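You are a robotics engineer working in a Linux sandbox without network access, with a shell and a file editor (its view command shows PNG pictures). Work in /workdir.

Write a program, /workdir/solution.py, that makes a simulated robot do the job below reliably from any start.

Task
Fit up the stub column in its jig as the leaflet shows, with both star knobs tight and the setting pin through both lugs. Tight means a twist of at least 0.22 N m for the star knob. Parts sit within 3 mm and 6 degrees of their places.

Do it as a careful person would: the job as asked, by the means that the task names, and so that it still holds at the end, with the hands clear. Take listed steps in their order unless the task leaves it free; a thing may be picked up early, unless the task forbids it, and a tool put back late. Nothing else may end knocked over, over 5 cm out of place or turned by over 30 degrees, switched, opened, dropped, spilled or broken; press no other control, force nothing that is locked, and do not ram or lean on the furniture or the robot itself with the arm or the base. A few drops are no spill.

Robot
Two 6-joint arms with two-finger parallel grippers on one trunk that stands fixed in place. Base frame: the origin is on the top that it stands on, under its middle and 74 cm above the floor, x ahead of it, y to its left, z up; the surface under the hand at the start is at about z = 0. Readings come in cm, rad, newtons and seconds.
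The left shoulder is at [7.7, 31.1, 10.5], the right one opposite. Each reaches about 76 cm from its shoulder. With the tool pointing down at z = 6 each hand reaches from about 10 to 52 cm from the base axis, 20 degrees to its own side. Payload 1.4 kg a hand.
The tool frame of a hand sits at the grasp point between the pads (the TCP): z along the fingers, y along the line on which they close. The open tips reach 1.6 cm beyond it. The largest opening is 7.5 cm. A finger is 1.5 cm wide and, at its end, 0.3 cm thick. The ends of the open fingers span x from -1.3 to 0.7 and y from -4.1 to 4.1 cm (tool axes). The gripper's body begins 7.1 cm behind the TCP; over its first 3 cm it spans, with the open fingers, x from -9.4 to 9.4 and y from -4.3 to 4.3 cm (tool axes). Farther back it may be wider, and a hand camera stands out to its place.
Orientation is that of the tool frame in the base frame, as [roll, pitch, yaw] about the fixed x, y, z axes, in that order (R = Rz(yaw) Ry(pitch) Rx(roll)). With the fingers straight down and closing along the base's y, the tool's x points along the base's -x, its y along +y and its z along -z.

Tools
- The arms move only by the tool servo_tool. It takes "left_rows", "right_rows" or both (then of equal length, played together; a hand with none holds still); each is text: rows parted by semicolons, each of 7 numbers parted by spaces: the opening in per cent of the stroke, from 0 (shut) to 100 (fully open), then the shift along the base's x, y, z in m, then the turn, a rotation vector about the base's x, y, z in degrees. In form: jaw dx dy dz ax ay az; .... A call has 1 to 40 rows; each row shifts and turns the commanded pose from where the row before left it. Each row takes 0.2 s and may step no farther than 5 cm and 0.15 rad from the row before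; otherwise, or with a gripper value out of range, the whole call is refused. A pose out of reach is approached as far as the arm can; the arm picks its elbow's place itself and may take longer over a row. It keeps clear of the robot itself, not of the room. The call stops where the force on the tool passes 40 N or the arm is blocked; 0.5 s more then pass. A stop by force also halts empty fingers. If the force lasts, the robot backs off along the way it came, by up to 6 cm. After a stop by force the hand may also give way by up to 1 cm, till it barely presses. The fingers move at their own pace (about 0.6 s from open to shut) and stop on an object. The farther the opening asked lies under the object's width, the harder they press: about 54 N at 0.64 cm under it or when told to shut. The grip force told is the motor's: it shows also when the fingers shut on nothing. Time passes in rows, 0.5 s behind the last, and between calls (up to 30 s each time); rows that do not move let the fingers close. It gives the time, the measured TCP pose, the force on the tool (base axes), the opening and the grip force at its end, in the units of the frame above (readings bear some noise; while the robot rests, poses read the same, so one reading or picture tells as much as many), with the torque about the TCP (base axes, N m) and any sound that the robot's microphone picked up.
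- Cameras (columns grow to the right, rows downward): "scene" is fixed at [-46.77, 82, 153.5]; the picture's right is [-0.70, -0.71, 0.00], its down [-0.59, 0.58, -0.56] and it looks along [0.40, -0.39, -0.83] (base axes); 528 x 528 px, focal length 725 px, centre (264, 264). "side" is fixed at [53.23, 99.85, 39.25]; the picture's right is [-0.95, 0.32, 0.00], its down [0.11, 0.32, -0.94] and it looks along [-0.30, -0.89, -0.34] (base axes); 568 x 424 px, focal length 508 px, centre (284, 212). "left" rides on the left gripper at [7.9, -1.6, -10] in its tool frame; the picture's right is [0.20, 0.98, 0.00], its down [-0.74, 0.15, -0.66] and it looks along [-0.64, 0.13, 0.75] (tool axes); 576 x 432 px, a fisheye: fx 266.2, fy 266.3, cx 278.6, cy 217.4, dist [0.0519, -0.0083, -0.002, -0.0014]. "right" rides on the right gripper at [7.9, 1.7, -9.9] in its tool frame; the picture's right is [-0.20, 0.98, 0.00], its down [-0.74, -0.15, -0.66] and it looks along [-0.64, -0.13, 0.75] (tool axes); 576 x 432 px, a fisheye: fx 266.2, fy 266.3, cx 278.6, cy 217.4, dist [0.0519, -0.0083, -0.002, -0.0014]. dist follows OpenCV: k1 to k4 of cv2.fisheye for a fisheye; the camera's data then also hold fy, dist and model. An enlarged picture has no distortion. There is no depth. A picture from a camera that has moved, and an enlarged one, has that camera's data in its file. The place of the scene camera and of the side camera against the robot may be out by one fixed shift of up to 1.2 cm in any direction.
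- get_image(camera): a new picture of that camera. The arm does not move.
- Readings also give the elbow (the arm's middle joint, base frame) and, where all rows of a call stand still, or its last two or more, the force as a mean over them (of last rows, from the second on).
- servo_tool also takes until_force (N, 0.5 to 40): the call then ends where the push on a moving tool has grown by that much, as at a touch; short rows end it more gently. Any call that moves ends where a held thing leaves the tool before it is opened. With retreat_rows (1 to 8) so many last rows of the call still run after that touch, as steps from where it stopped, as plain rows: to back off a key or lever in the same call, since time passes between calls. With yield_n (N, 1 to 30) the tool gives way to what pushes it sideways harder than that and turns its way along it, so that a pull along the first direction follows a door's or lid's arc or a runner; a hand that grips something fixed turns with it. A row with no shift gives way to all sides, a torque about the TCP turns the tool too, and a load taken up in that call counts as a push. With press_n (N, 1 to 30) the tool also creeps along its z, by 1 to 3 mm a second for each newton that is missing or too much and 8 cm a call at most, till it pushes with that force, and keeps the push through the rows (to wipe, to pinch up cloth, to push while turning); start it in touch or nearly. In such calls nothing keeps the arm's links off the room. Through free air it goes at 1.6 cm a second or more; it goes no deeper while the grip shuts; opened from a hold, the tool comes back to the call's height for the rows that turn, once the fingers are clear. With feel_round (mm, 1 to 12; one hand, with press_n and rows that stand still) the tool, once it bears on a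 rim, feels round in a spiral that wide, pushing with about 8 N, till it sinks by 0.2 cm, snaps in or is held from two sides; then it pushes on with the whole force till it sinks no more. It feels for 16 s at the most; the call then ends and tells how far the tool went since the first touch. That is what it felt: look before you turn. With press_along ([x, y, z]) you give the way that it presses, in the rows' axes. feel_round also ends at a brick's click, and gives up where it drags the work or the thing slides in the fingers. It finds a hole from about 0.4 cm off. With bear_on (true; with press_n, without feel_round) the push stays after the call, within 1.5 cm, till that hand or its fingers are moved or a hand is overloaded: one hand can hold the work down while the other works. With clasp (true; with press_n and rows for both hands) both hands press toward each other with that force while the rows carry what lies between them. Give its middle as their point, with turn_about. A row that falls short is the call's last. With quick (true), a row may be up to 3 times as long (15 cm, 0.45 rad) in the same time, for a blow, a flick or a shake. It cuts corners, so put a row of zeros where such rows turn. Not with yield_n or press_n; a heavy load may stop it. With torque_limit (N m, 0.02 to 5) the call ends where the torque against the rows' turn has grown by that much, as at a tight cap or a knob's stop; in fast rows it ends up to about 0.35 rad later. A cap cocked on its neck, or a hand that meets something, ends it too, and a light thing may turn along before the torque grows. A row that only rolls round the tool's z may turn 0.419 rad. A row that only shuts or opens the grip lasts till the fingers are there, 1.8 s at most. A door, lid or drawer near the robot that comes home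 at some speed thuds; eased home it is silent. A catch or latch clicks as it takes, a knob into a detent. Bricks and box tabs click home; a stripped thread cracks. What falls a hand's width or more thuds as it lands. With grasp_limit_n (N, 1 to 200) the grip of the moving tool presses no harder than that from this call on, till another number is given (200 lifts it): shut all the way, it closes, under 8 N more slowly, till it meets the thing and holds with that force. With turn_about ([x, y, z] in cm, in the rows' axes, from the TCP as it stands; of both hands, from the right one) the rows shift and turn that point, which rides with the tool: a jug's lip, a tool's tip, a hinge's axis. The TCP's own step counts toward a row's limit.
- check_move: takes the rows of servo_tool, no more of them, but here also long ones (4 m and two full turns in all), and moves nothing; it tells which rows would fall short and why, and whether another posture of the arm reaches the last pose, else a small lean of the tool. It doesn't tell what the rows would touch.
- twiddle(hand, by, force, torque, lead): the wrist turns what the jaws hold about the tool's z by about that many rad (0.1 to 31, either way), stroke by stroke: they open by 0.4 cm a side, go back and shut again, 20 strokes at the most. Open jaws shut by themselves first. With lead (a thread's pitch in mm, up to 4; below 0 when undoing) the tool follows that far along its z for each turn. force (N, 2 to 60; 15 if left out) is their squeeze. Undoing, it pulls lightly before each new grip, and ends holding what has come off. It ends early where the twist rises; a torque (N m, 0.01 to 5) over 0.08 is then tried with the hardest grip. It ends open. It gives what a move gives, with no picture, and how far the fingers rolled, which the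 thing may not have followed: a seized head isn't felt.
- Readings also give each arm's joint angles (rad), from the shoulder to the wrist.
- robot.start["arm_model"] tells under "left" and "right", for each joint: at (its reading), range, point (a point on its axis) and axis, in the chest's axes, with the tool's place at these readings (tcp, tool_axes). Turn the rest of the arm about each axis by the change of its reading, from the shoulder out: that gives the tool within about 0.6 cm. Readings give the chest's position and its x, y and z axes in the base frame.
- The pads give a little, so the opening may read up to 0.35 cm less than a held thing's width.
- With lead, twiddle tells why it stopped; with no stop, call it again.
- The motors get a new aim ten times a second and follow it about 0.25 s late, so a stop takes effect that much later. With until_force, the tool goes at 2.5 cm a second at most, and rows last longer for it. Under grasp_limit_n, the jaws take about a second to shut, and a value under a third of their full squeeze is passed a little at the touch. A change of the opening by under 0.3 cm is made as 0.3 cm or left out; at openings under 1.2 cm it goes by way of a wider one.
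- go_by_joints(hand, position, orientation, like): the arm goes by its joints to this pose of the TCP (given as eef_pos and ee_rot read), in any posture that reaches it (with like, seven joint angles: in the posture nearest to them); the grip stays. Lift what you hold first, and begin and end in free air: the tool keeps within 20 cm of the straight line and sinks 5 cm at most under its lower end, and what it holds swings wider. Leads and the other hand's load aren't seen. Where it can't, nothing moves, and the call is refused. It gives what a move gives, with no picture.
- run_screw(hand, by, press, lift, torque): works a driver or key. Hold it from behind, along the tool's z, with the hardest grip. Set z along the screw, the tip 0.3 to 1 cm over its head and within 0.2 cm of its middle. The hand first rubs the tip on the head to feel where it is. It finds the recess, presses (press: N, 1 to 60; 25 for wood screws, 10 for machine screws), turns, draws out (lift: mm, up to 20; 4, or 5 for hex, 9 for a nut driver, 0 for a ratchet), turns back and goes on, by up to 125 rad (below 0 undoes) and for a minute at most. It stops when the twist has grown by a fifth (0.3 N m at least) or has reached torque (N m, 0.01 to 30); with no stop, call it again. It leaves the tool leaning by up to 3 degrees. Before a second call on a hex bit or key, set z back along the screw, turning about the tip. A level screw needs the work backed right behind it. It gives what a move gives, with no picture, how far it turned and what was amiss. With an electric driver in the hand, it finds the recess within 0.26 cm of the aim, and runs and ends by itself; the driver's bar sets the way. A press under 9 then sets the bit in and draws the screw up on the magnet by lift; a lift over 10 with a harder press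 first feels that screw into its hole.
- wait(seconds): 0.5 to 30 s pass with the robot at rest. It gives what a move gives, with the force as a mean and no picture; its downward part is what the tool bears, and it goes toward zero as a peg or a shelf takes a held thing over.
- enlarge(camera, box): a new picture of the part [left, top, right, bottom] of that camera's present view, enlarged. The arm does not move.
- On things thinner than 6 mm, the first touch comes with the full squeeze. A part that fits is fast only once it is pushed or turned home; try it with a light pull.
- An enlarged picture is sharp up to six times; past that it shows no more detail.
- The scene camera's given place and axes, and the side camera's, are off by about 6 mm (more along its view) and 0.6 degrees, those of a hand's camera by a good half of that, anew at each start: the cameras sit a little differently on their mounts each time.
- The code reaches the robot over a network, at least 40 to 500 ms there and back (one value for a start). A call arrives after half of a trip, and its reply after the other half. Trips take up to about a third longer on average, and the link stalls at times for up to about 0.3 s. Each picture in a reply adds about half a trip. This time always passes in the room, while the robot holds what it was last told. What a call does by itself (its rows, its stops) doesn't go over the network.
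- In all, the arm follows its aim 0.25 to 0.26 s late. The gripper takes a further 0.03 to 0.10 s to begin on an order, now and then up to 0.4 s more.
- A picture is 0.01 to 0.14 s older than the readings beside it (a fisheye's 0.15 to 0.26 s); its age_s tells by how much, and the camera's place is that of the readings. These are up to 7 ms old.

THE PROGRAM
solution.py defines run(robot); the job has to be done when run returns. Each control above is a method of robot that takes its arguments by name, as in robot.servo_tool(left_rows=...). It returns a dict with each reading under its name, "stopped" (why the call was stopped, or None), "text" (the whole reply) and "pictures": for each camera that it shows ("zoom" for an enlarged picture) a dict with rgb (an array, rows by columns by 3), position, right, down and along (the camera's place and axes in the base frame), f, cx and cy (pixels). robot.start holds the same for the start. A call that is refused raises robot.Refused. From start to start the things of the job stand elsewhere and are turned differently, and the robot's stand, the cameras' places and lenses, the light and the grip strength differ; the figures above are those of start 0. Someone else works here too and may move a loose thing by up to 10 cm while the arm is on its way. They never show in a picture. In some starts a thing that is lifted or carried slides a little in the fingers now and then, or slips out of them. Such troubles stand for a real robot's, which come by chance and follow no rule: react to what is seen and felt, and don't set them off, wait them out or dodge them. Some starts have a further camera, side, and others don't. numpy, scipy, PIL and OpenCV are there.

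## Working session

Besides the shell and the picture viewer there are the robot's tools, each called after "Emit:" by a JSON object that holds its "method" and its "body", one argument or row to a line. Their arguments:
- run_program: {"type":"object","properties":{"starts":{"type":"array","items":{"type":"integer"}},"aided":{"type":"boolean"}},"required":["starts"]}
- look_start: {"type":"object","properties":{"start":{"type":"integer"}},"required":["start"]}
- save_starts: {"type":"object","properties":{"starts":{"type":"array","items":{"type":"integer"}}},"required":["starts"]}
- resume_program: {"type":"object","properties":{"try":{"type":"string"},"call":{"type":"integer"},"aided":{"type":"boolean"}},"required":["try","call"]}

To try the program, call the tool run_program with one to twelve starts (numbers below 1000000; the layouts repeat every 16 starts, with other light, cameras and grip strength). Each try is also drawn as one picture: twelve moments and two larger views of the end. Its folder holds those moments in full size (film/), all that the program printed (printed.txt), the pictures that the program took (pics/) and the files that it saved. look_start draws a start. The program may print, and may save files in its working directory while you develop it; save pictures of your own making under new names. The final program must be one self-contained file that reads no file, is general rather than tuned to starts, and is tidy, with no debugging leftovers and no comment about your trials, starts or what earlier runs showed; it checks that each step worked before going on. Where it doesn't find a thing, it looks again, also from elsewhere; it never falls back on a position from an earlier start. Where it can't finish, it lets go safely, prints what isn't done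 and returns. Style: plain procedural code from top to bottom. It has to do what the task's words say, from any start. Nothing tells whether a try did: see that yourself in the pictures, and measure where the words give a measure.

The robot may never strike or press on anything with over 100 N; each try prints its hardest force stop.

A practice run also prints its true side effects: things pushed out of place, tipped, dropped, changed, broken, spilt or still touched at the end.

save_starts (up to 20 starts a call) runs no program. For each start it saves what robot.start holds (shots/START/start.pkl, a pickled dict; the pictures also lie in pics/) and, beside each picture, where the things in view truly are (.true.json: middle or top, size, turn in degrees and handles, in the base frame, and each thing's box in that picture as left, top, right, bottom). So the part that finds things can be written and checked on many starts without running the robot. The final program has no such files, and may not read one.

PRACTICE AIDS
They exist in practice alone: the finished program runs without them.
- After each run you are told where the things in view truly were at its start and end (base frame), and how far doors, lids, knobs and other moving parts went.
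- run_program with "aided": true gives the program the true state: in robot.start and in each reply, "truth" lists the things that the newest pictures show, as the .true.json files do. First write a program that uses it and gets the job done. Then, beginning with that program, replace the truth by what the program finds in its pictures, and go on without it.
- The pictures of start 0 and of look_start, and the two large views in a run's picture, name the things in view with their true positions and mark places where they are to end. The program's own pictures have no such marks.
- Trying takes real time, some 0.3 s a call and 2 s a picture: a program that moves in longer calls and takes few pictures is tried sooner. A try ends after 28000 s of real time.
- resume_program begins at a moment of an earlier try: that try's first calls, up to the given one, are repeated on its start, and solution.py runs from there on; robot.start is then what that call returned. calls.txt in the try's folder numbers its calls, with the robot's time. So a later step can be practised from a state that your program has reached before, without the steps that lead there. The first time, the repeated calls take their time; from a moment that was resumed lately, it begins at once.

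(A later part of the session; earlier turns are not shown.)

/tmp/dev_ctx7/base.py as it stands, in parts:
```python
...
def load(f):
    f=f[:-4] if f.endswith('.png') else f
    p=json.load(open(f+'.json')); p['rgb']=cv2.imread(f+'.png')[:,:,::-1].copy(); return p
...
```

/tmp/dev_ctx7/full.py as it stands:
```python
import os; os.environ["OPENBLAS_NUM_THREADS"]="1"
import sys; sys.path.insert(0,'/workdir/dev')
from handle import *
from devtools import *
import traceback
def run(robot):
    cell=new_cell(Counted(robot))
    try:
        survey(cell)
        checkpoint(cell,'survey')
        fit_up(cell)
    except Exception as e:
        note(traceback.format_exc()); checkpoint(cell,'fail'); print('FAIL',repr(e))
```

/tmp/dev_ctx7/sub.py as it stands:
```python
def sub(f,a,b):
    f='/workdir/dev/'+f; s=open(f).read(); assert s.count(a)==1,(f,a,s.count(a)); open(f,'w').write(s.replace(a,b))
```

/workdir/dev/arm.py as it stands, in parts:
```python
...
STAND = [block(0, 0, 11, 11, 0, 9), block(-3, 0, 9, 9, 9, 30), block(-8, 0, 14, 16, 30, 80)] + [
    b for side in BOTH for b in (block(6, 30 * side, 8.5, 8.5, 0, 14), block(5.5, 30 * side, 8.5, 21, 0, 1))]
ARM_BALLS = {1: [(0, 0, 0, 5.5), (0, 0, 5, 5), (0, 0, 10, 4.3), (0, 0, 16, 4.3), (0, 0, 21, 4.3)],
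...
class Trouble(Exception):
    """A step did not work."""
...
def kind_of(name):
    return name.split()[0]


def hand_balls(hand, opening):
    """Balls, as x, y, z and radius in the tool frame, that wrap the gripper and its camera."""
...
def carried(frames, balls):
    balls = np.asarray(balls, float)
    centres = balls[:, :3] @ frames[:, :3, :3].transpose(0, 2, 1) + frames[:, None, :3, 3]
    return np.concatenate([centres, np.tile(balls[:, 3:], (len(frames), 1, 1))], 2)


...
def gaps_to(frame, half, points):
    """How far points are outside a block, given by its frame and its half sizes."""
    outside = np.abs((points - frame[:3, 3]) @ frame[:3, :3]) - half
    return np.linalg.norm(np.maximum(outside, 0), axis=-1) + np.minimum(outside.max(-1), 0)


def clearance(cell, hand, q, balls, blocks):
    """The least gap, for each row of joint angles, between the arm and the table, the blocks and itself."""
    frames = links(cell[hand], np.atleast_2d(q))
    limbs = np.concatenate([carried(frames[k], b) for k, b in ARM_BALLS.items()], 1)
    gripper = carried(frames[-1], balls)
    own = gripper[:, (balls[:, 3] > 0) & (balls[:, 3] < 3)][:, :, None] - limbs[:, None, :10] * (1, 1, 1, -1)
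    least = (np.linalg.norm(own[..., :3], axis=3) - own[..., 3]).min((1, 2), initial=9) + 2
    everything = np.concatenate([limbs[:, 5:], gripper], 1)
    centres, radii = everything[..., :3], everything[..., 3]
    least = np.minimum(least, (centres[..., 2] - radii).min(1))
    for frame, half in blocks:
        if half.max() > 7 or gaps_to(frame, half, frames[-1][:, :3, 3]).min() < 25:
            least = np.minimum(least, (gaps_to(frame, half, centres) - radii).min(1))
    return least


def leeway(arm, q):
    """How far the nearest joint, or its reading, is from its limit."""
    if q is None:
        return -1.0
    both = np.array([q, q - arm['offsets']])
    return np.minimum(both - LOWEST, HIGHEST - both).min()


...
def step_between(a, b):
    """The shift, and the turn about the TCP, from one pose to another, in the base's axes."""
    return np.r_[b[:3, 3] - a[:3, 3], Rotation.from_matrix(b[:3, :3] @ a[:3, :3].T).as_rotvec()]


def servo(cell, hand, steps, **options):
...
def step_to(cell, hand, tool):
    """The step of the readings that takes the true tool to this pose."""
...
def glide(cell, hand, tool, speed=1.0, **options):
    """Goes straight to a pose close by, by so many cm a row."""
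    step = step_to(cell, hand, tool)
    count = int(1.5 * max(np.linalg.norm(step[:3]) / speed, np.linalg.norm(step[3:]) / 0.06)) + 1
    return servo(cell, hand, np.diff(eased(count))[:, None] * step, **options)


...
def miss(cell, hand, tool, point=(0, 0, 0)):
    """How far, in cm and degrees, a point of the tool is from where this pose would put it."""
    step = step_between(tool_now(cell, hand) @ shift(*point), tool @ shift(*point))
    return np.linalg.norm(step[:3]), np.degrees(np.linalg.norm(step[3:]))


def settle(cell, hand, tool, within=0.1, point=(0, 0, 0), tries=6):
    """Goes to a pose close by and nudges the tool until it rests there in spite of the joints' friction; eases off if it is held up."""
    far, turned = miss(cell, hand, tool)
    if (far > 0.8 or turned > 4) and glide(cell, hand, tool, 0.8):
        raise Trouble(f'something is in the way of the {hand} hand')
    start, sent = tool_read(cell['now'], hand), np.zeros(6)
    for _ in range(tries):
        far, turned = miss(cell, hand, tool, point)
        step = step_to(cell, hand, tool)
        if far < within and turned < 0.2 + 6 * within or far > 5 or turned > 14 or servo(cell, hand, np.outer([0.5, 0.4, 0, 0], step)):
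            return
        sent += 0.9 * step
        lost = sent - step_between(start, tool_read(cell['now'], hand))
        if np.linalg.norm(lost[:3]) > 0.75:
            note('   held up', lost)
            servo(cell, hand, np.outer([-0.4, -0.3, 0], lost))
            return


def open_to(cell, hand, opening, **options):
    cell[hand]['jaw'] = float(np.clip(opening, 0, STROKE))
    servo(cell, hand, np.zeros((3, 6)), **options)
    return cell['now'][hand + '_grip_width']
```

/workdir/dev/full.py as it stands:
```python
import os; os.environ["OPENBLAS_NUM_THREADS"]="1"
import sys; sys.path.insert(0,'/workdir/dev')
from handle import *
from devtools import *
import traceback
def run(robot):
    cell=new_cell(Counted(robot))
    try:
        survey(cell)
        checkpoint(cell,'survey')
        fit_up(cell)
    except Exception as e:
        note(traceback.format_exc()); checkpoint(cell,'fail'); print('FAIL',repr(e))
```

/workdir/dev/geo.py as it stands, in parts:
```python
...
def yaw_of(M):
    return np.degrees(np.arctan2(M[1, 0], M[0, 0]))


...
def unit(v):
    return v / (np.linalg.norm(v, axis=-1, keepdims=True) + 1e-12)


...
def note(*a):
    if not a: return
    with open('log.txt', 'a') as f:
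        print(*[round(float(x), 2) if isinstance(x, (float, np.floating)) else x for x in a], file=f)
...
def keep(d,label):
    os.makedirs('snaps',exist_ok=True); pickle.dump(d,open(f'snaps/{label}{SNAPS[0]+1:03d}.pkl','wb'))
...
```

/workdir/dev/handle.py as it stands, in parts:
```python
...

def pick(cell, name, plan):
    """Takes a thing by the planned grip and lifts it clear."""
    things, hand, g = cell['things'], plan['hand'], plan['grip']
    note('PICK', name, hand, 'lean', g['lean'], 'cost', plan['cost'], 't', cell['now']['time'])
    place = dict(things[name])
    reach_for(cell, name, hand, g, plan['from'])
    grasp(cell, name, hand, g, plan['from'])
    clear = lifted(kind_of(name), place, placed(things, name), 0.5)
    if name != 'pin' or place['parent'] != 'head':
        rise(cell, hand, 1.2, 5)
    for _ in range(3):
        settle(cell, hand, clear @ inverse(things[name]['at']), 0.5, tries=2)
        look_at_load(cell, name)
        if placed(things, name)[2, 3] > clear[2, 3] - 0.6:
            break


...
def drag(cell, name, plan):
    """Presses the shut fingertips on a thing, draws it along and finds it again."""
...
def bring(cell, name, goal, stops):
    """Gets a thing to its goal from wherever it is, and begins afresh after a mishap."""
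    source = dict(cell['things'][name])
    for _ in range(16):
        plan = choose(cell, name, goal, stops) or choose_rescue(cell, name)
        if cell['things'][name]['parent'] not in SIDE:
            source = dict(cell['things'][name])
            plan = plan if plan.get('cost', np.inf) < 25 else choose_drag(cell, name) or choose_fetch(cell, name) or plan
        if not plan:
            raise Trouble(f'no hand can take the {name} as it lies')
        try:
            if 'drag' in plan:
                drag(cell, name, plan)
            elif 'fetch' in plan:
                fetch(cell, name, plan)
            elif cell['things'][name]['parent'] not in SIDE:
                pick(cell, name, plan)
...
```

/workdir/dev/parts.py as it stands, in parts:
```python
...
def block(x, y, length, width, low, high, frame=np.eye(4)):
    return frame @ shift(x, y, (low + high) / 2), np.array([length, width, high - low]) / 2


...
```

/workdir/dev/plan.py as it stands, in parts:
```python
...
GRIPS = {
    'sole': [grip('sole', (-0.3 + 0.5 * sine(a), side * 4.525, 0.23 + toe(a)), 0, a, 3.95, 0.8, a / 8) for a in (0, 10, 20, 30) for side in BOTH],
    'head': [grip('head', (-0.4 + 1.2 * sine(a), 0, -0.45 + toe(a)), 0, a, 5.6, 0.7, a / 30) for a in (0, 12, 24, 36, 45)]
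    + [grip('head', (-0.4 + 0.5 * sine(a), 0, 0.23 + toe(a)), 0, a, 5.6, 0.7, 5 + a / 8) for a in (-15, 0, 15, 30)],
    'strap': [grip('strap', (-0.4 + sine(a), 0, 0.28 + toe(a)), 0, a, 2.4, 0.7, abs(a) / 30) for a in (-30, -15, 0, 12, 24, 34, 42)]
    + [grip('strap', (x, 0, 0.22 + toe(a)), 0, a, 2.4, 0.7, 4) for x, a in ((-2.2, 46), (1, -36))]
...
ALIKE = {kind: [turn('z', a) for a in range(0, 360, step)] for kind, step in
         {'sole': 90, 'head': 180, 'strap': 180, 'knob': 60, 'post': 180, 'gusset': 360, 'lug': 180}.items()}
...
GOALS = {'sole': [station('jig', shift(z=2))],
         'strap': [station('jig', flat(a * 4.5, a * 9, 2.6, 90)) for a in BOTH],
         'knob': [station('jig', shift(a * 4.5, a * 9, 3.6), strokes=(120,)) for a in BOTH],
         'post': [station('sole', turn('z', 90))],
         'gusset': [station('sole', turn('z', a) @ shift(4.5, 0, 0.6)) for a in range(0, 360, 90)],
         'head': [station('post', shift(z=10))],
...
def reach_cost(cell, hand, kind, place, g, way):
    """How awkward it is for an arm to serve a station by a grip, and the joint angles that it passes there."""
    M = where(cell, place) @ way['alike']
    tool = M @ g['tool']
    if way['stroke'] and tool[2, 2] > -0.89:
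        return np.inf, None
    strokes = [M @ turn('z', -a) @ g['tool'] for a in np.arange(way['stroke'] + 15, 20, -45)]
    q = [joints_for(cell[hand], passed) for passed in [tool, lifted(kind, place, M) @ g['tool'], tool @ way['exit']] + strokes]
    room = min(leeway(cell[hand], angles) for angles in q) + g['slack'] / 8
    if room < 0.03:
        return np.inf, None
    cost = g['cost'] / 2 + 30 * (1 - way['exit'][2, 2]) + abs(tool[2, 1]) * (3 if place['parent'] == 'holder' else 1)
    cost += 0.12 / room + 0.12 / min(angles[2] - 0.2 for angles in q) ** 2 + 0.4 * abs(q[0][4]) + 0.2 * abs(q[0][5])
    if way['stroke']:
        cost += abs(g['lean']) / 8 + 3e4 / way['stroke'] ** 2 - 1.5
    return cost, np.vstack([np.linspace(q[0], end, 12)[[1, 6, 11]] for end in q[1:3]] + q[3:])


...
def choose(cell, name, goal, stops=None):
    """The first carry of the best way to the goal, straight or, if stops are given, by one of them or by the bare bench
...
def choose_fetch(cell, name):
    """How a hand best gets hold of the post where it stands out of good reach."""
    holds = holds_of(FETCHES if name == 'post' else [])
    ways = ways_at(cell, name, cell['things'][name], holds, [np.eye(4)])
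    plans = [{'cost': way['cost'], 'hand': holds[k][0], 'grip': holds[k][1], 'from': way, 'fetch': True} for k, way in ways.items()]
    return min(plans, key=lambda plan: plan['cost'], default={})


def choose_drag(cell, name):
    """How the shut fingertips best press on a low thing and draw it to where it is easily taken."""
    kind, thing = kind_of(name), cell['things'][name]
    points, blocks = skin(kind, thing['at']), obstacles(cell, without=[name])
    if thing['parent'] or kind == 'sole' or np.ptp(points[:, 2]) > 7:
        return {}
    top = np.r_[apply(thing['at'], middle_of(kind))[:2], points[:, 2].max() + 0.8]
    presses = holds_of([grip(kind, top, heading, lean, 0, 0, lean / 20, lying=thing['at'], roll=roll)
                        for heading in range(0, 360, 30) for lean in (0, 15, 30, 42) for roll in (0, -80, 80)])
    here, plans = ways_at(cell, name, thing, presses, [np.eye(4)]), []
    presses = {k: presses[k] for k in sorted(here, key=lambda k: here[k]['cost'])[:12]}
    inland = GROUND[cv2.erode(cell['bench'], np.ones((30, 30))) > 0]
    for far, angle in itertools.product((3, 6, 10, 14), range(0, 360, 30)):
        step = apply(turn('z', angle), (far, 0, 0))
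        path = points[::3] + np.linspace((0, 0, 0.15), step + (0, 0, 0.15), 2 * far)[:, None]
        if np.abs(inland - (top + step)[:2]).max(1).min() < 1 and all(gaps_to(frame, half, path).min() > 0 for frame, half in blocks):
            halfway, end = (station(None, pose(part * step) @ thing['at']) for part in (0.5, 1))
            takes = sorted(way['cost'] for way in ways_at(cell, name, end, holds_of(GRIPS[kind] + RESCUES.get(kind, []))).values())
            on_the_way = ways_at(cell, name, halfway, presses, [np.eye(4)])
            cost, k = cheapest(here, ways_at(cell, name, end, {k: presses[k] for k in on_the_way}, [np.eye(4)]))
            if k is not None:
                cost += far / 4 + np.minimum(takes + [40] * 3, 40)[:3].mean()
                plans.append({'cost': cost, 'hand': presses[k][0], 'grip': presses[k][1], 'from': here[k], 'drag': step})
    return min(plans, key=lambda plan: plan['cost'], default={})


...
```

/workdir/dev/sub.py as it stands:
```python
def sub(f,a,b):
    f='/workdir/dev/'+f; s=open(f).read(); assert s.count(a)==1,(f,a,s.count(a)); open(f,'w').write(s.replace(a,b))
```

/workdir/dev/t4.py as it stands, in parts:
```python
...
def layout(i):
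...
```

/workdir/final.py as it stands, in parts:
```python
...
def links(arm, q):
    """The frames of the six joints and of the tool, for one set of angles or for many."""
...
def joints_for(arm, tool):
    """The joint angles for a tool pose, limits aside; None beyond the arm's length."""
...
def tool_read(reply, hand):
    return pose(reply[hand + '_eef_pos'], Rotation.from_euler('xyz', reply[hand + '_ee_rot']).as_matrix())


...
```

```bash
cd /workdir; cat > /tmp/keep5.py <<'E'
import sys,re,pickle; sys.path.insert(0,'/workdir/dev')
from handle import *
from scipy.optimize import minimize, differential_evolution
Q,L,o,ev,frames=pickle.load(open('/tmp/keepd.pkl','rb'))
np.set_printoptions(precision=2,suppress=True,linewidth=200)
ev=ev.astype(np.float32)
def box(cx,cy,hx,hy,lo,hi,E=ev):
    out=np.abs(E[...,:3]-np.float32([cx,cy,(lo+hi)/2]))-np.float32([hx,hy,(hi-lo)/2])
    return (np.linalg.norm(np.maximum(out,0),axis=-1)+np.minimum(out.max(-1),0)-E[...,3])
# which ball and where, for the refused rows that are clear of the column and own arm
col=box(6,30,5,5,-20,12).min(1); pl=box(5.5,30,4.25,10.5,-20,1); tr=box(0,0,5.5,5.5,-20,9).min(1)
for lab in (1,0):
  s=np.nonzero((L==lab)&(col>1.2)&(o>2.6)&(tr>3)&(box(5.5,30,6,12,-20,8).min(1)<1))[0]
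  print(lab,len(s))
  B=box(5.5,30,4.25,10.5,-20,5)
  rows=[]
  for i in s:
    k=pl[i].argmin(); j=B[i].argmin()
    rows.append(np.r_[pl[i,k],ev[i,k,:3]-(6,30,0),ev[i,k,3],B[i,j],ev[i,j,:3]-(6,30,0),ev[i,j,3]])
  rows=np.array(rows); rows=rows[np.argsort(rows[:,0])]
  print(rows[::2] if lab else rows[np.argsort(rows[:,5])][:14])
E
time python /tmp/keep5.py
```

```text
1 68
[[  0.21   3.88  10.65   1.08   0.     0.1    3.66  10.6    2.17   0.  ]
 [  1.16   3.16  11.03   2.03   0.    -0.46   3.2   10.04   2.79   0.  ]
 [  1.35   4.49  11.59   1.27   0.     0.27   3.91  10.69   5.11  -0.  ]
 [  1.67   0.32  10.86   2.63   0.     0.36   0.32  10.86   2.63   0.  ]
 [  1.73   4.59  12.01   0.96   0.     0.77   3.57  11.25   5.16  -0.  ]
 [  1.81   4.65  11.15   2.43   0.     0.73   4.48  10.35   5.05  -0.  ]
 [  2.05   5.09 -12.01   1.41   0.     0.93   4.38 -10.96   5.5   -0.  ]
 [  2.21  -1.87  11.69   2.87   0.     0.88  -2.2   11.37   5.1   -0.  ]
 [  2.26  -3.03  11.84   2.82   0.     1.26  -2.35  11.76   5.    -0.  ]
 [  2.29   1.94  11.23   3.17   0.     0.48   2.13  10.98   4.97  -0.  ]
 [  2.42   4.01  11.2    3.3    0.     0.48   3.34  10.98   4.99  -0.  ]
 [  2.51  -0.25  11.92   3.07   0.     1.42  -0.25  11.92   3.07   0.  ]
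 [  2.53  -0.52  11.89   3.11   0.     1.22  -0.25  11.72   4.91  -0.  ]
 [  2.57   3.32  11.79   3.22   0.     1.03   2.49  11.5    5.25  -0.  ]
 [  2.59   4.75 -10.72   3.38   0.     0.44   4.16 -10.66   3.59   0.  ]
 [  2.72  -2.25  12.91   2.26  -0.     0.4   -1.94  10.9    4.96  -0.  ]
 [  2.9   -3.02  13.36   1.46   0.     1.66  -1.65  12.13   5.33  -0.  ]
 [  2.92   4.33  13.28   1.68  -0.     1.85  -3.28  13.35   5.76   1.1 ]
 [  3.01   6.13  -8.46   2.85   0.     1.9    5.64 -10.73   4.82  -0.  ]
 [  3.04   3.96  13.48   1.56   0.     1.84  -5.5   12.82   6.64   1.1 ]
 [  3.18  -1.73 -13.55   1.91   0.     1.88  -4.69 -12.21   5.79  -0.  ]
 [  3.19   5.88 -10.55   3.37   0.     1.34   4.45 -11.64   5.01  -0.  ]
 [  3.23   0.91 -13.21   2.76   0.     2.08   2.35 -12.51   5.55  -0.  ]
 [  3.26   2.61 -12.78   3.34   0.     1.37   2.71 -11.81   5.4   -0.  ]
 [  3.35   3.09 -13.54   2.4    0.     2.61   1.19 -13.06   5.48  -0.  ]
 [  3.4   -0.26  12.94   3.36   0.     2.05   0.77  12.52   5.36  -0.  ]
 [  3.46  -2.97 -12.55   3.79   0.     1.6   -4.34 -11.94   5.7   -0.  ]
 [  3.51   1.55  13.65   2.55   0.     1.31   2.74  11.37   5.98  -0.  ]
 [  3.72   6.16   7.72   3.84   0.     0.75   4.31  10.4    5.49  -0.  ]
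 [  3.85   7.39 -10.74   2.23  -0.     1.51   5.71 -11.1    6.61   1.1 ]
 [  3.99   4.2   11.37   5.99   1.1    0.3    4.2   11.37   5.99   1.1 ]
 [  4.52  -5.32  11.47   6.5    1.1    0.78  -5.32  11.47   6.5    1.1 ]
 [  5.16   6.87  -8.87   5.11  -0.     2.12   4.92  -9.72   6.77  -0.  ]
 [  5.21   5.69 -13.06   5.11  -0.     2.55   0.6  -13.71   6.75   1.1 ]]
0 110
[[  2.6    5.03 -11.32   5.45   2.1   -0.52   5.03 -11.32   5.45   2.1 ]
 [  0.07   2.84 -10.46   1.07   0.    -0.19   3.08 -10.31   1.07   0.  ]
 [  3.22   4.77   9.97   4.05   0.    -0.07   3.68   9.61   4.58   0.  ]
 [  4.05   1.79   9.62   7.15   2.1    0.05   1.79   9.62   7.15   2.1 ]
 [  1.49   3.42  11.58   2.03   0.     0.08   3.45  10.58   2.79   0.  ]
 [  2.67   2.1   13.61   3.12   1.1    0.19   3.94  11.74   5.28   1.1 ]
 [  0.74   1.71  10.99   1.55   0.     0.49   1.71  10.99   1.55   0.  ]
 [  3.25  -6.39  12.42   5.71   2.1    0.52  -6.39  12.42   5.71   2.1 ]
 [  0.77   4.31  10.75   1.47   0.     0.57   4.1   10.95   1.82   0.  ]
 [  3.77   6.18   8.32   6.34   2.1    0.68   6.18   8.32   6.34   2.1 ]
 [  4.11   4.74  11.63   5.99   1.1    0.7    4.74  11.63   5.99   1.1 ]
 [  2.16   4.02 -11.82   2.68   0.     0.8    2.96 -11.3    3.13   0.  ]
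 [  1.93   4.73  12.14   1.27   0.     0.85   4.15  11.24   5.11  -0.  ]
 [  3.22  -2.18  13.27   2.64  -0.     0.88  -1.89  10.86   5.8   -0.  ]]
real	0m1.304s
user	0m1.398s
sys	0m0.052s
```

```bash
cd /workdir; cat dev/t4.py; grep -n "STAND" dev/*.py | cut -c1-170; grep -n "^BOTH" dev/*.py; grep -n -A4 "^def block" dev/*.py
```

```text
from plan import *
import json,glob,sys
JP={0:(32,15),1:(32,-1),2:(32,24),3:(32,25),4:(27,5),5:(32,15),6:(30.4,4.5),7:(31.4,5),8:(32,15),9:(32,15),10:(32,5),11:(33,25),12:(31,-5.5),13:(39.8,15.6),14:(32,15),15:(32,15)}
def layout(i):
    class R: start=pickle.load(open(f'/workdir/shots/{i}/start.pkl','rb'))
    cell=new_cell(R); cell['unseen']=[]; cell['bench']=((GROUND[...,0]>0)&(GROUND[...,0]<70)&(abs(GROUND[...,1])<55)).astype(np.uint8)
    th={}
    for f in glob.glob(f'/workdir/shots/{i}/pics/*.true.json'):
        for t in json.load(open(f))['things']: th[(t['name'],tuple(t['centre']))]=t
    L=lambda n:[flat(*t['centre'][:2],0,t['yaw']) for t in th.values() if t['name']==n]
    T=cell['things']; J=flat(*JP[i],0,-45 if i==13 else 0); T.update(group(cell,'jig',J))
    T.update(group(cell,'rest',L('plate rest')[0]))
    T.update(group(cell,'holder',L('setting pin')[0]@turn('z',90)@shift(-4.25,5.5)))
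    T.update(group(cell,'leaflet',flat(43,-13,0,-6) if i==12 else J@shift(22,0)))
    T.update(group(cell,'post',L('square post')[0]))
    for k in(0,1): T.update(group(cell,f'strap {k+1}',L('clamp strap')[k])); T.update(group(cell,f'knob {k+1}',L('star knob')[k]))
    for h in SIDE: cell[h]['offsets']=np.array([0,0,0,float(os.environ.get('J4',0)),0,float(os.environ.get('J6',0))])
    return cell
def play(cell,upto=None):
    T=cell['things']; out=[]
    for kind,goals in GOALS.items():
        if kind==upto: break
        names=[n for n in T if kind_of(n)==kind]; goals=list(goals)
        while goals:
            k=int(np.argmax([min(choose(cell,n,g).get('cost',np.inf) for n in names) for g in goals])); goal=goals.pop(k)
            stops=goals if kind=='gusset' else []
            p,n=min(((choose(cell,n,goal),n) for n in names),key=lambda e:e[0].get('cost',np.inf))
            if p.get('cost',np.inf)>9: p,n=min(((choose(cell,n,goal,stops),n) for n in names),key=lambda e:e[0].get('cost',np.inf))
            names.remove(n); s=''
            for leg in range(3):
                if not p: s+='FAIL'; break
                s+=f"{p['hand'][0]}{p['grip']['lean']}{'/%d'%p['to']['stroke'] if p['to']['stroke'] else ''}({p['cost']:.0f})"
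                if p['place'] is goal: break
                T[n].update(p['place']); s+='>' if p['place']['parent'] else '_'; p=choose(cell,n,goal,stops)
            T[n].update(parent=goal['parent'],at=goal['at']); out.append(kind[:2]+':'+s)
    return out
if __name__=='__main__':
  for i in (map(int,sys.argv[1:]) if sys.argv[1:] else range(16)):
    t0=time.time(); print(i,' '.join(play(layout(i))),f'{time.time()-t0:.0f}s',flush=True)
dev/arm.py:7:STAND = [block(0, 0, 11, 11, 0, 9), block(-3, 0, 9, 9, 9, 30), block(-8, 0, 14, 16, 30, 80)] + [
dev/arm.py:90:    blocks = STAND + cell['unseen'] + (arm_blocks(cell, other(hand), joints_now(cell, other(hand))) if hand else [])
dev/handle.py:212:    for frame, half in STAND + arm_blocks(cell, other(seen['hand']), joints_now(cell, other(seen['hand']))) + [block(0, 0, 1, 43, 0, 31, placed(scene, '
dev/parts.py:6:BOTH = (-1, 1)
dev/parts.py:86:def block(x, y, length, width, low, high, frame=np.eye(4)):
dev/parts.py-87-    return frame @ shift(x, y, (low + high) / 2), np.array([length, width, high - low]) / 2
dev/parts.py-88-
dev/parts.py-89-
dev/parts.py-90-BLOCKS = {
```

```bash
cd /workdir; (cd dev; python t4.py 2 3 11 5 7 12 > /tmp/t4_before.txt 2>&1 &) ; sleep 3; cd dev; python - <<'E'
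from sub import sub
sub('arm.py',"(block(6, 30 * side, 8.5, 8.5, 0, 14), block(5.5, 30 * side, 8.5, 21, 0, 1))","(block(6, 30 * side, 9.5, 10, 0, 13), block(5.5, 30 * side, 10.8, 23.4, 0, 7))")
sub('arm.py',".min((1, 2), initial=9) + 2\n",".min((1, 2), initial=9) + 0.8\n")
sub('arm.py',"STAND = [block(0, 0, 11, 11, 0, 9)","STAND = [block(0, 0, 12.5, 11, 0, 9)")
E
python t4.py 2 3 11 5 7 12 > /tmp/t4_after.txt 2>&1; sleep 5; cat /tmp/t4_before.txt; echo; cat /tmp/t4_after.txt
```

```text
2 so:l0(2) st:l0(2) st:l40(13)_l0(2) kn:l0/120(3) kn:r36(9)_l0/120(4) po:l15(2) gu:l45(8)>l0(5) gu:l45(4) gu:r45(3) gu:l45(4) he:l12(4) lu:r58(5) lu:r52(5) pi:l45(2) 23s
3 so:l0(2) st:l0(2) st:l12(3) kn:l0/120(3) kn:l12/120(7) po:l45(2) gu:l38(8) gu:l0(4) gu:l0(5) gu:r45(2) he:l12(4) lu:r58(5) lu:r58(5) pi:r32(4) 18s
11 so:l0(2) st:l0(2) st:l0(2) kn:l0/120(3) kn:l24/120(8) po:l45(5) gu:r0(7)_l45(3) gu:l0(4) gu:l0(4) gu:r45(2) he:l0(3) lu:r58(5) lu:l0(10)_r52(6) pi:r32(4) 22s
5 so:l0(2) st:l0(4) st:l24(4) kn:l12/120(5) kn:r0/120(4) po:l15(2) gu:l-10(9) gu:l45(3) gu:r45(3) gu:r45(2) he:l12(3) lu:r45(3) lu:r45(3) pi:r45(3) 19s
7 so:l0(2) st:l12(2) st:l-30(4) kn:l0/120(3) kn:l0/120(4) po:l30(2) gu:r0(9)_l0(5) gu:r45(6)>l45(3) gu:r0(7)_r45(3) gu:r0(10)_l0(5) he:l12(3) lu:r30(3) lu:r30(3) pi:r0(5) 27s
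12 so:l0(2) st:l24(3) st:r24(3) kn:l0/120(3) kn:r0/120(3) po:l30(2) gu:r0(9)_r0(5) gu:r45(6)>l45(3) gu:r38(5) gu:r0(8)_l45(4) he:l24(4) lu:r30(2) lu:r30(3) pi:r45(3) 25s

2 so:l0(2) st:l0(2) st:l40(13)_l0(3) kn:l0/120(3) kn:r36(9)_l0/120(4) po:l15(2) gu:l45(8)>l0(5) gu:l45(4) gu:r45(3) gu:l38(8) he:l12(4) lu:r58(5) lu:r52(5) pi:l45(3) 22s
3 so:l0(2) st:l0(2) st:l12(3) kn:l0/120(3) kn:l12/120(7) po:l45(2) gu:l38(8) gu:l0(4) gu:l0(5) gu:r0(8)_r45(3) he:l12(4) lu:r58(5) lu:r52(7) pi:r45(4) 19s
11 so:l0(2) st:l0(2) st:l0(2) kn:l0/120(3) kn:l24/120(8) po:l45(5) gu:l0(8)_l45(3) gu:l0(4) gu:l0(5) gu:r12(8)_l0(4) he:l0(3) lu:r58(5) lu:l0(10)_r52(6) pi:l32(4) 23s
5 so:l0(2) st:l0(4) st:l24(4) kn:l12/120(5) kn:r0/120(4) po:l15(2) gu:l-10(9) gu:l45(3) gu:r45(4) gu:r45(2) he:l12(3) lu:r45(3) lu:r45(3) pi:r45(3) 20s
7 so:l0(2) st:l0(2) st:FAIL kn:l0/120(3) kn:l0/120(4) po:l30(2) gu:r0(9)_l0(5) gu:r0(8)_l45(3) gu:r0(7)_r45(3) gu:r0(9)_r38(4) he:l12(3) lu:r30(3) lu:r30(3) pi:r0(5) 27s
12 so:l0(2) st:l24(3) st:r24(4) kn:l0/120(3) kn:r0/120(3) po:l30(2) gu:r0(9)_r0(5) gu:r0(9)_r0(5) gu:r0(9)_l45(4) gu:r0(9)_r38(4) he:l24(4) lu:r30(2) lu:r30(3) pi:r45(3) 26s
```

```bash
cd /workdir/dev; cat > /tmp/k6.py <<'E'
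import sys,re,pickle,collections; sys.path.insert(0,'/workdir/dev')
from t4 import *
import arm
np.set_printoptions(precision=2,suppress=True,linewidth=200)
D=pickle.load(open('/workdir/runs/037_start215/keep.pkl','rb'))
print(collections.Counter(re.sub(r'[-\d.]+','#',t.split('rad;')[-1]) for q,t in D).most_common(6))
for i in range(16):
    c=layout(i)
    print(i,[ (n,c['things'][n]['at'][:2,3].round(1).tolist(),round(yaw_of(c['things'][n]['at']))) for n in c['things'] if not c['things'][n]['parent'] and n not in SIDE and min(np.linalg.norm(c['things'][n]['at'][:2,3]-f) for f in [(6,30),(6,-30),(0,0)])<(17 if kind_of(n) in GRIPS else 24)])
c=layout(7)
n=min(['strap 1','strap 2'],key=lambda n:np.linalg.norm(c['things'][n]['at'][:2,3]-(6,30)))
for hand in SIDE:
  for g in GRIPS['strap']:
    for al in ALIKE['strap']:
        q=joints_for(c[hand],c['things'][n]['at']@al@g['tool'])
        if leeway(c[hand],q)>0.02:
            b=hand_balls(hand,g['opening'])
            print(hand,g['lean'],round(g['width'],1),yaw_of(al),q,'lee %.2f'%leeway(c[hand],q),[round(float(clearance(c,hand,q,b[b[:,3]>0],B)[0]),2) for B in ([],STAND[5:6],STAND[6:7])],round(float(min(gaps_to(f,h,carried(links(c[hand],q[None])[-1],b[b[:,3]==0])[...,:3]).min() for f,h in STAND)),2))
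E
python /tmp/k6.py
```

```text
[('every row is in reach', 207), (' no clear posture reaches the last pose from here)', 156), (' no clear posture reaches the last pose from here; it does with the tool turned by [#, #, #] rad about the base axes)', 122), (' another posture of the arm reaches the last pose)', 15)]
0 [('strap 1', [15.0, 42.0], 122)]
1 [('strap 2', [18.1, 36.0], -118)]
2 []
3 [('holder', [22.0, -6.0], 21)]
4 [('rest', [29.9, 29.5], -85), ('knob 2', [20.8, -23.2], 69)]
5 [('rest', [23.4, 42.1], -85)]
6 [('holder', [23.1, -25.5], 22), ('strap 1', [12.6, 15.3], -102)]
7 [('holder', [25.4, -25.0], 15), ('strap 2', [14.4, 35.0], -77), ('knob 2', [15.2, -5.4], -131)]
8 []
9 []
10 [('rest', [29.1, 33.6], -113), ('knob 1', [9.7, 4.2], 174), ('knob 2', [16.9, -26.1], 119)]
11 [('holder', [21.6, -5.6], 36)]
12 [('holder', [29.2, -31.4], 0), ('strap 1', [15.5, 18.7], 129), ('knob 1', [14.9, -3.4], -141)]
13 []
14 []
15 []
left -30 2.4 0.0 [-0.55 -0.24  2.7   1.06  0.37 -0.72] lee 0.35 [-1.34, -1.34, -1.34] -0.04
left -30 2.4 180.0 [ 1.24 -0.01  2.52  1.08 -0.27  0.49] lee 0.45 [0.99, 0.99, -1.35] -1.43
left -15 2.4 0.0 [-0.3  -0.55  2.72  1.1   0.23 -1.02] lee 0.33 [-1.74, -1.74, -1.74] -0.38
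left -15 2.4 180.0 [ 1.11 -0.31  2.61  1.05 -0.16  0.67] lee 0.45 [-0.53, -0.53, -0.53] -0.75
left 0 2.4 0.0 [ 0.1  -0.72  2.72  1.14 -0.   -1.44] lee 0.34 [-2.25, -2.25, -2.25] -0.53
left 0 2.4 180.0 [ 0.88 -0.58  2.67  1.06 -0.    0.91] lee 0.39 [-1.65, -1.65, -1.65] -0.48
left 12 2.4 0.0 [ 0.48 -0.69  2.68  1.2  -0.2  -1.83] lee 0.23 [-2.39, -2.39, -2.39] -0.77
left 12 2.4 180.0 [ 0.59 -0.73  2.69  1.1   0.2   1.2 ] lee 0.36 [-2.11, -2.11, -2.11] -0.16
left 24 2.4 180.0 [ 0.21 -0.73  2.7   1.18  0.42  1.59] lee 0.36 [-2.19, -2.19, -2.19] -0.1
left 34 2.4 180.0 [-0.1  -0.6   2.69  1.26  0.56  1.95] lee 0.11 [-2.06, -2.06, -2.06] 0.17
left -36 2.4 0.0 [-0.7  -0.02  2.62  1.06  0.36 -0.55] lee 0.43 [-0.67, -0.67, -0.67] 0.38
left -36 2.4 180.0 [ 1.33  0.18  2.42  1.12 -0.27  0.39] lee 0.41 [1.85, 1.85, -1.15] -1.19
left -36 7.0 0.0 [ 0.36  0.27  2.3   1.2   0.08 -0.1 ] lee 0.34 [-0.54, -0.54, -0.54] 1.52
left -18 7.0 0.0 [ 0.39 -0.08  2.46  1.07  0.05 -0.15] lee 0.46 [-2.98, -2.98, -2.98] 1.59
left -18 7.0 180.0 [ 1.82 -1.15  2.87  1.43 -0.31  1.54] lee 0.11 [-2.21, -5.38, -2.21] -3.56
left 0 7.0 0.0 [ 0.44 -0.47  2.62  0.99 -0.   -0.22] lee 0.44 [-4.32, -4.32, -4.32] 1.26
left 20 7.0 0.0 [ 0.62 -0.97  2.76  1.03 -0.13 -0.37] lee 0.29 [-4.53, -4.53, -4.53] -0.48
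left 40 7.0 0.0 [ 1.42 -1.29  2.84  1.29 -0.64 -1.09] lee 0.22 [-5.17, -5.17, -5.17] -2.01
right 46 2.4 180.0 [1.37 1.01 0.91 0.47 0.31 0.31] lee 0.88 [0.91, -0.72, 0.45] 1.03
```

```bash
cd /workdir/dev; python - <<'E'
from sub import sub
sub('arm.py',".min((1, 2), initial=9) + 0.8\n",".min((1, 2), initial=9) + 1.2\n")
sub('plan.py',"    cost += 0.12 / room + 0.12 / min(angles[2] - 0.2 for angles in q) ** 2 + 0.4 * abs(q[0][4]) + 0.2 * abs(q[0][5])\n",
"    bend = min(angles[2] for angles in q)\n    cost += 0.12 / room + 0.12 / (bend - 0.2) ** 2 + np.interp(bend, (0.5, 0.75), (6, 0)) + 0.4 * abs(q[0][4]) + 0.2 * abs(q[0][5])\n")
E
(python t4.py 0 1 2 3 4 5 6 7 > /tmp/t4a.txt 2>&1 &); python t4.py 8 9 10 11 12 13 14 15 > /tmp/t4b.txt 2>&1; sleep 8; cat /tmp/t4a.txt /tmp/t4b.txt
```

```text
0 so:l0(2) st:l24(4) st:l24(4) kn:r36(8)_l0/120(4) kn:r0/120(4) po:l15(2) gu:l0(4) gu:r38(4) gu:l45(3) gu:r38(8) he:l12(3) lu:r45(3) lu:r45(3) pi:r45(4) 24s
1 so:l0(2) st:l0(3) st:l12(3) kn:r24/120(8) kn:r0/120(3) po:l45(3) gu:r0(12)_r7(8) gu:r38(7)>l45(3) gu:r0(7)_r45(3) gu:r0(8)_r38(4) he:l24(4) lu:r30(2) lu:r30(3) pi:r45(3) 30s
2 so:l0(2) st:l0(2) st:l40(13)_l0(3) kn:l0/120(3) kn:r36(9)_l0/120(4) po:l15(2) gu:l45(8)>l0(5) gu:l45(4) gu:r45(3) gu:l38(8) he:l12(4) lu:r58(5) lu:r52(5) pi:l45(2) 24s
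3 so:l0(2) st:l0(2) st:l12(3) kn:l0/120(3) kn:l24/120(8) po:l45(2) gu:l38(8) gu:l0(4) gu:l0(5) gu:r0(8)_r45(3) he:l12(4) lu:r58(5) lu:r58(7) pi:r45(4) 21s
4 so:l0(2) st:l0(2) st:l0(3) kn:r0/120(3) kn:l0/120(3) po:l15(2) gu:r45(7)>l0(5) gu:r38(11)>l38(6) gu:r38(4) gu:r45(2) he:l12(3) lu:r30(2) lu:r30(2) pi:r0(5) 30s
5 so:l0(2) st:l0(4) st:l24(4) kn:l12/120(5) kn:r0/120(4) po:l15(2) gu:l-10(9) gu:l45(3) gu:r45(4) gu:r45(2) he:l12(3) lu:r45(3) lu:r45(3) pi:r45(3) 22s
6 so:l0(2) st:l12(3) st:l0(12)_l0(2) kn:l12/120(6) kn:r0/120(3) po:l15(2) gu:r0(9)_l0(5) gu:r0(9)_l45(3) gu:r-12(9)_r45(3) gu:r-12(10)_r45(4) he:l12(3) lu:r30(3) lu:r30(5) pi:r0(5) 38s
7 so:l0(2) st:l0(2) st:FAIL kn:l0/120(3) kn:l0/120(4) po:l30(2) gu:r0(9)_l0(5) gu:r0(8)_l45(3) gu:r0(7)_r45(3) gu:r0(9)_r38(4) he:l12(3) lu:r30(3) lu:r30(3) pi:r0(5) 29s
8 so:l0(2) st:l0(2) st:l12(3) kn:l0/120(5) kn:r36(8)_l0/120(4) po:l15(2) gu:l45(8)>l0(5) gu:l45(3) gu:l45(3) gu:r38(5) he:l12(3) lu:r45(3) lu:l30(3) pi:r45(3) 24s
9 so:l0(2) st:l0(2) st:l0(3) kn:l0/120(3) kn:r36(8)_l0/120(4) po:l30(2) gu:l45(8)>l0(5) gu:l45(3) gu:l45(3) gu:r38(5) he:l12(3) lu:r45(3) lu:l30(3) pi:r45(4) 27s
10 so:l0(2) st:l12(2) st:l0(3) kn:r-14(7)_l0/120(3) kn:r-14(8)_r0/120(3) po:l15(2) gu:r45(9)>l0(7) gu:r45(5)>l45(3) gu:r45(3) gu:r45(2) he:l12(3) lu:r30(2) lu:r30(2) pi:r45(3) 32s
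11 so:l0(2) st:l0(2) st:l0(2) kn:l0/120(3) kn:l24/120(8) po:l45(5) gu:l0(8)_l45(3) gu:l0(4) gu:l0(5) gu:r12(8)_l0(4) he:l0(3) lu:r58(5) lu:l15(10)_r58(6) pi:l32(4) 27s
12 so:l0(2) st:l24(3) st:r24(4) kn:l0/120(3) kn:r0/120(3) po:l30(2) gu:r0(9)_r0(5) gu:r0(9)_r0(5) gu:r0(9)_l45(4) gu:r0(9)_r38(4) he:l24(4) lu:r30(2) lu:r30(3) pi:r45(3) 29s
13 so:l10(3) st:l24(3) st:FAIL kn:r0(8)_l12/120(5) kn:l24/120(7) po:FAIL gu:l45(11)>l0(8) gu:l45(9)>l0(6) gu:l38(5) gu:l24(9)_l45(3) he:l36(5) lu:r45(4) lu:r45(4) pi:l45(2) 32s
14 so:l0(2) st:l0(2) st:l0(2) kn:l0/120(4) kn:r24/120(8) po:l30(2) gu:l-10(9) gu:r45(6)>l45(3) gu:r45(3) gu:r45(2) he:l12(3) lu:r45(3) lu:r45(3) pi:r45(3) 19s
15 so:l0(2) st:l12(3) st:l0(3) kn:l0/120(3) kn:r0/120(4) po:l45(2) gu:l45(7)>l0(5) gu:l45(2) gu:r45(2) gu:l45(2) he:l12(3) lu:r45(3) lu:r45(3) pi:l45(2) 23s
```

```bash
cd /workdir/dev; python - <<'E'
from sub import sub
sub('plan.py',"lean / 20, lying=thing['at'], roll=roll)","abs(lean) / 20, lying=thing['at'], roll=roll)")
sub('plan.py',"for lean in (0, 15, 30, 42) for roll in (0, -80, 80)])","for lean in (-38, -20, 0, 15, 30, 42) for roll in (0, -80, 80)])")
E
cat > /tmp/k7.py <<'E'
import sys,re,pickle,collections; sys.path.insert(0,'/workdir/dev')
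from t4 import *
import plan
np.set_printoptions(precision=2,suppress=True,linewidth=200)
for i,pt in ((7,(6,30)),(13,(60,-40))):
  c=layout(i)
  n=min(['strap 1','strap 2'],key=lambda n:np.linalg.norm(c['things'][n]['at'][:2,3]-pt))
  if i==13: n=[n for n in ('strap 1','strap 2') if not choose(c,n,GOALS['strap'][0],[])][0]
  t0=time.time(); p=choose_drag(c,n); print(i,c['things'][n]['at'][:2,3],time.time()-t0,p.get('cost'),p.get('hand'),p and p['grip']['lean'],p.get('drag'),p and p['from']['cost'])
  if p:
    hand,g=p['hand'],p['grip']; q=joints_for(c[hand],c['things'][n]['at']@g['tool']); b=hand_balls(hand,0)
    print(q,[round(float(clearance(c,hand,q,b[b[:,3]>0],B)[0]),2) for B in ([],STAND)],clearance(c,hand,q,b[b[:,3]==0],STAND))
E
python /tmp/k7.py; cd ../runs; for r in 03[2-6]_*; do python - $r <<'E'
import sys,re
L=open(sys.argv[1]+'/log.txt').read().split('\n'); cur=None; n=bad=0; st=False
for l in L:
    if l.startswith('PICK'): cur=l.split()[1]; st=False
    if l.startswith('  stand') and cur=='gusset' and not st: st=True; n+=1
    if l.startswith('TROUBLE') and st and cur=='gusset': bad+=1; print('   ',l[:100])
if n: print(sys.argv[1],n,bad)
E
done
```

```text
7 [14.4 35. ] 12.946988582611084 7.1629405740261385 left -20 [5.2 3.  0. ] 2.2316230728317623
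[ 0.5  -0.17  2.43  1.18 -0.18 -0.88] [2.3, 2.3] [1.65]
13 [68.8 52.5] 0.651860237121582 47.73317423931599 left 42 [-5.2 -3.   0. ] 3.144135674425173
[0.39 1.03 0.89 0.49 0.09 1.5 ] [4.75, 4.75] [1.55]
032_start118 4 0
032_start119 4 0
032_start124 4 0
033_start129 3 0
033_start131 1 0
033_start139 1 0
035_start198 1 0
036_start205 1 0
036_start209 2 0
036_start210 1 0
036_start211 1 0
036_start219 1 0
036_start220 2 0Traceback (most recent call last):
  File "<stdin>", line 2, in <module>
FileNotFoundError: [Errno 2] No such file or directory: '034_start13/log.txt'
```

```bash
cd /workdir/dev; python - <<'E'
import re
s=open('arm.py').read()
a=s.index('def settle('); b=s.index('def open_to(')
s=s[:a]+'''def held_up(cell, hand, start, sent, most):
    """Tells whether the tool has fallen so far short of the steps sent since a reading, and if so eases off."""
    lost = (sent - step_between(start, tool_read(cell['now'], hand)))[:3] @ unit(sent[:3] + 1e-9)
    if lost > most:
        note('   held up', lost, sent)
        servo(cell, hand, np.outer([-0.4, -0.3, 0], sent * min(lost / np.linalg.norm(sent[:3]), 1)))
    return lost > most


def settle(cell, hand, tool, within=0.1, point=(0, 0, 0), tries=6):
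    """Goes to a pose close by and nudges the tool until it rests there in spite of the joints' friction."""
    far, turned = miss(cell, hand, tool)
    start, sent = tool_read(cell['now'], hand), step_to(cell, hand, tool)
    if far > 0.8 or turned > 4:
        if glide(cell, hand, tool, 0.8):
            raise Trouble(f'something is in the way of the {hand} hand')
        if held_up(cell, hand, start, sent, 1 + 0.1 * far):
            return
    start, sent = tool_read(cell['now'], hand), np.zeros(6)
    for _ in range(tries):
        far, turned = miss(cell, hand, tool, point)
        step = step_to(cell, hand, tool)
        if far < within and turned < 0.2 + 6 * within or far > 5 or turned > 14:
            return
        sent += 0.9 * step
        if servo(cell, hand, np.outer([0.5, 0.4, 0, 0], step)) or held_up(cell, hand, start, sent, 0.75):
            return


'''+s[b:]
open('arm.py','w').write(s)
from sub import sub
sub('handle.py',"""            plan = plan if plan.get('cost', np.inf) < 25 else choose_drag(cell, name) or choose_fetch(cell, name) or plan
""","""            if plan.get('cost', np.inf) > 25 or misses > 2:
                plan, misses = choose_drag(cell, name) or choose_fetch(cell, name) or plan, 0
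""")
sub('handle.py',"""    source = dict(cell['things'][name])
    for _ in range(16):""","""    source, misses = dict(cell['things'][name]), 0
    for _ in range(16):""")
sub('handle.py',"""                pick(cell, name, plan)
            if 'place' in plan:""","""                misses += 1
                pick(cell, name, plan)
                misses = 0
            if 'place' in plan:""")
E
grep -h "held up" ../runs/036_*/log.txt | head -20; cat build.py; cat head.txt; grep -n "DEV" *.py | head
```

```text
   held up [ 0.03 -0.14  0.88 -0.   -0.02  0.01]
   held up [ 0.19 -0.02  0.88  0.   -0.02  0.01]
   held up [-0.06 -0.11  0.86  0.   -0.01  0.  ]
   held up [ 0.11  0.    0.81 -0.   -0.01  0.01]
   held up [ 0.09 -0.04  0.89  0.   -0.02 -0.  ]
   held up [-0.08 -0.07  1.1  -0.   -0.01 -0.  ]
   held up [ 0.48  0.66 -0.13 -0.01  0.   -0.  ]
   held up [-0.14  0.06  0.82  0.   -0.01  0.01]
   held up [ 0.16  0.12 -3.36 -0.    0.    0.01]
   held up [-0.    0.13 -3.27 -0.01 -0.    0.01]
   held up [ 0.06  0.   -3.15 -0.01 -0.01 -0.  ]
   held up [-0.04  0.07 -3.19 -0.    0.   -0.  ]
   held up [-0.16 -0.38 -1.2  -0.02  0.01 -0.01]
   held up [-0.23 -0.65 -1.2  -0.04  0.02 -0.01]
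   held up [-0.15 -0.56 -1.21 -0.02  0.01 -0.02]
   held up [-0.3  -0.66 -1.17 -0.03  0.02 -0.01]
   held up [ 0.33  0.04  0.87  0.   -0.01 -0.  ]
   held up [ 0.02 -0.06 -0.79 -0.01  0.01  0.  ]
   held up [-0.09  0.12 -0.81 -0.01  0.01  0.  ]
   held up [-0.02 -0.03  0.81  0.01 -0.01 -0.  ]
# builds /workdir/final.py: one tidy file without the practice-only lines
import ast, re, sys
HEAD = open('/workdir/dev/head.txt').read()
parts = []
for name in 'geo kin track parts arm see find plan handle'.split():
    text = open(f'/workdir/dev/{name}.py').read()
    text = re.sub(r'#DEV\{.*?#DEV\}\n', '', text, flags=re.S)
    lines, drop = text.split('\n'), set()
    for n in ast.walk(ast.parse(text)):
        dev = isinstance(n, ast.Expr) and isinstance(n.value, ast.Call) and getattr(n.value.func, 'id', '') in ('note', 'checkpoint', 'keep')
        dev |= isinstance(n, ast.Assign) and ast.unparse(n.targets[0]) == "cell['plan']"
        dev |= isinstance(n, (ast.Import, ast.ImportFrom))
        if dev:
            drop |= set(range(n.lineno - 1, n.end_lineno))
    parts.append('\n'.join(l for k, l in enumerate(lines) if k not in drop).strip('\n'))
text = HEAD + '\n\n' + '\n\n\n'.join(parts) + '\n'
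text = re.sub(r'except (\S+) as trouble:\n(?![^\n]*trouble)', r'except \1:\n', text)
tree = ast.parse(text)
open('/workdir/final.py', 'w').write(text)
names = [n.id for n in ast.walk(tree) if isinstance(n, ast.Name) and isinstance(n.ctx, ast.Load)]
for n in tree.body:
    tops = [n.name] if isinstance(n, (ast.FunctionDef, ast.ClassDef)) else [t.id for t in ast.walk(n) if isinstance(t, ast.Name) and isinstance(t.ctx, ast.Store) and t.id.isupper()]
    for t in tops:
        if t not in names and t != 'run': print('unused', t)
    if isinstance(n, ast.FunctionDef):
        stored = {t.id for t in ast.walk(n) if isinstance(t, ast.Name) and isinstance(t.ctx, ast.Store)} | {a.arg for a in n.args.args}
        for t in stored - {t.id for t in ast.walk(n) if isinstance(t, ast.Name) and isinstance(t.ctx, ast.Load)} - {'_'}: print('unused local', n.name, t)
print([w for w in ('note', 'snap', 'keep(', 'checkpoint') if re.search(r'\b' + re.escape(w) + r'\(?' , text) and w + '(' in text], len(text.split('\n')), 'lines; longest', max(map(len, text.split('\n'))))
"""Fits up the stub column: sole, straps, star knobs, post, gussets, head, lugs and setting pin.

The hand cameras find each thing by fitting its known edges to their pictures. The same fits calibrate the arms
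on the jig, guide every grip and every seating, and check each step. Lengths are in cm and angles in degrees,
but for joint angles and twists, which are in rad.
"""
import contextlib
import itertools
import os

os.environ['OPENBLAS_NUM_THREADS'] = '1'

import cv2
import numpy as np
from scipy.optimize import least_squares
from scipy.spatial.transform import Rotation

cv2.setNumThreads(1)
build.py:7:    text = re.sub(r'#DEV\{.*?#DEV\}\n', '', text, flags=re.S)
geo.py:192:#DEV{
geo.py:214:#DEV}
```

```bash
cd /workdir
cp dev/full.py solution.py; python -c "
import sys; sys.path.insert(0,'dev'); import handle"
```

```text
(no output)
```

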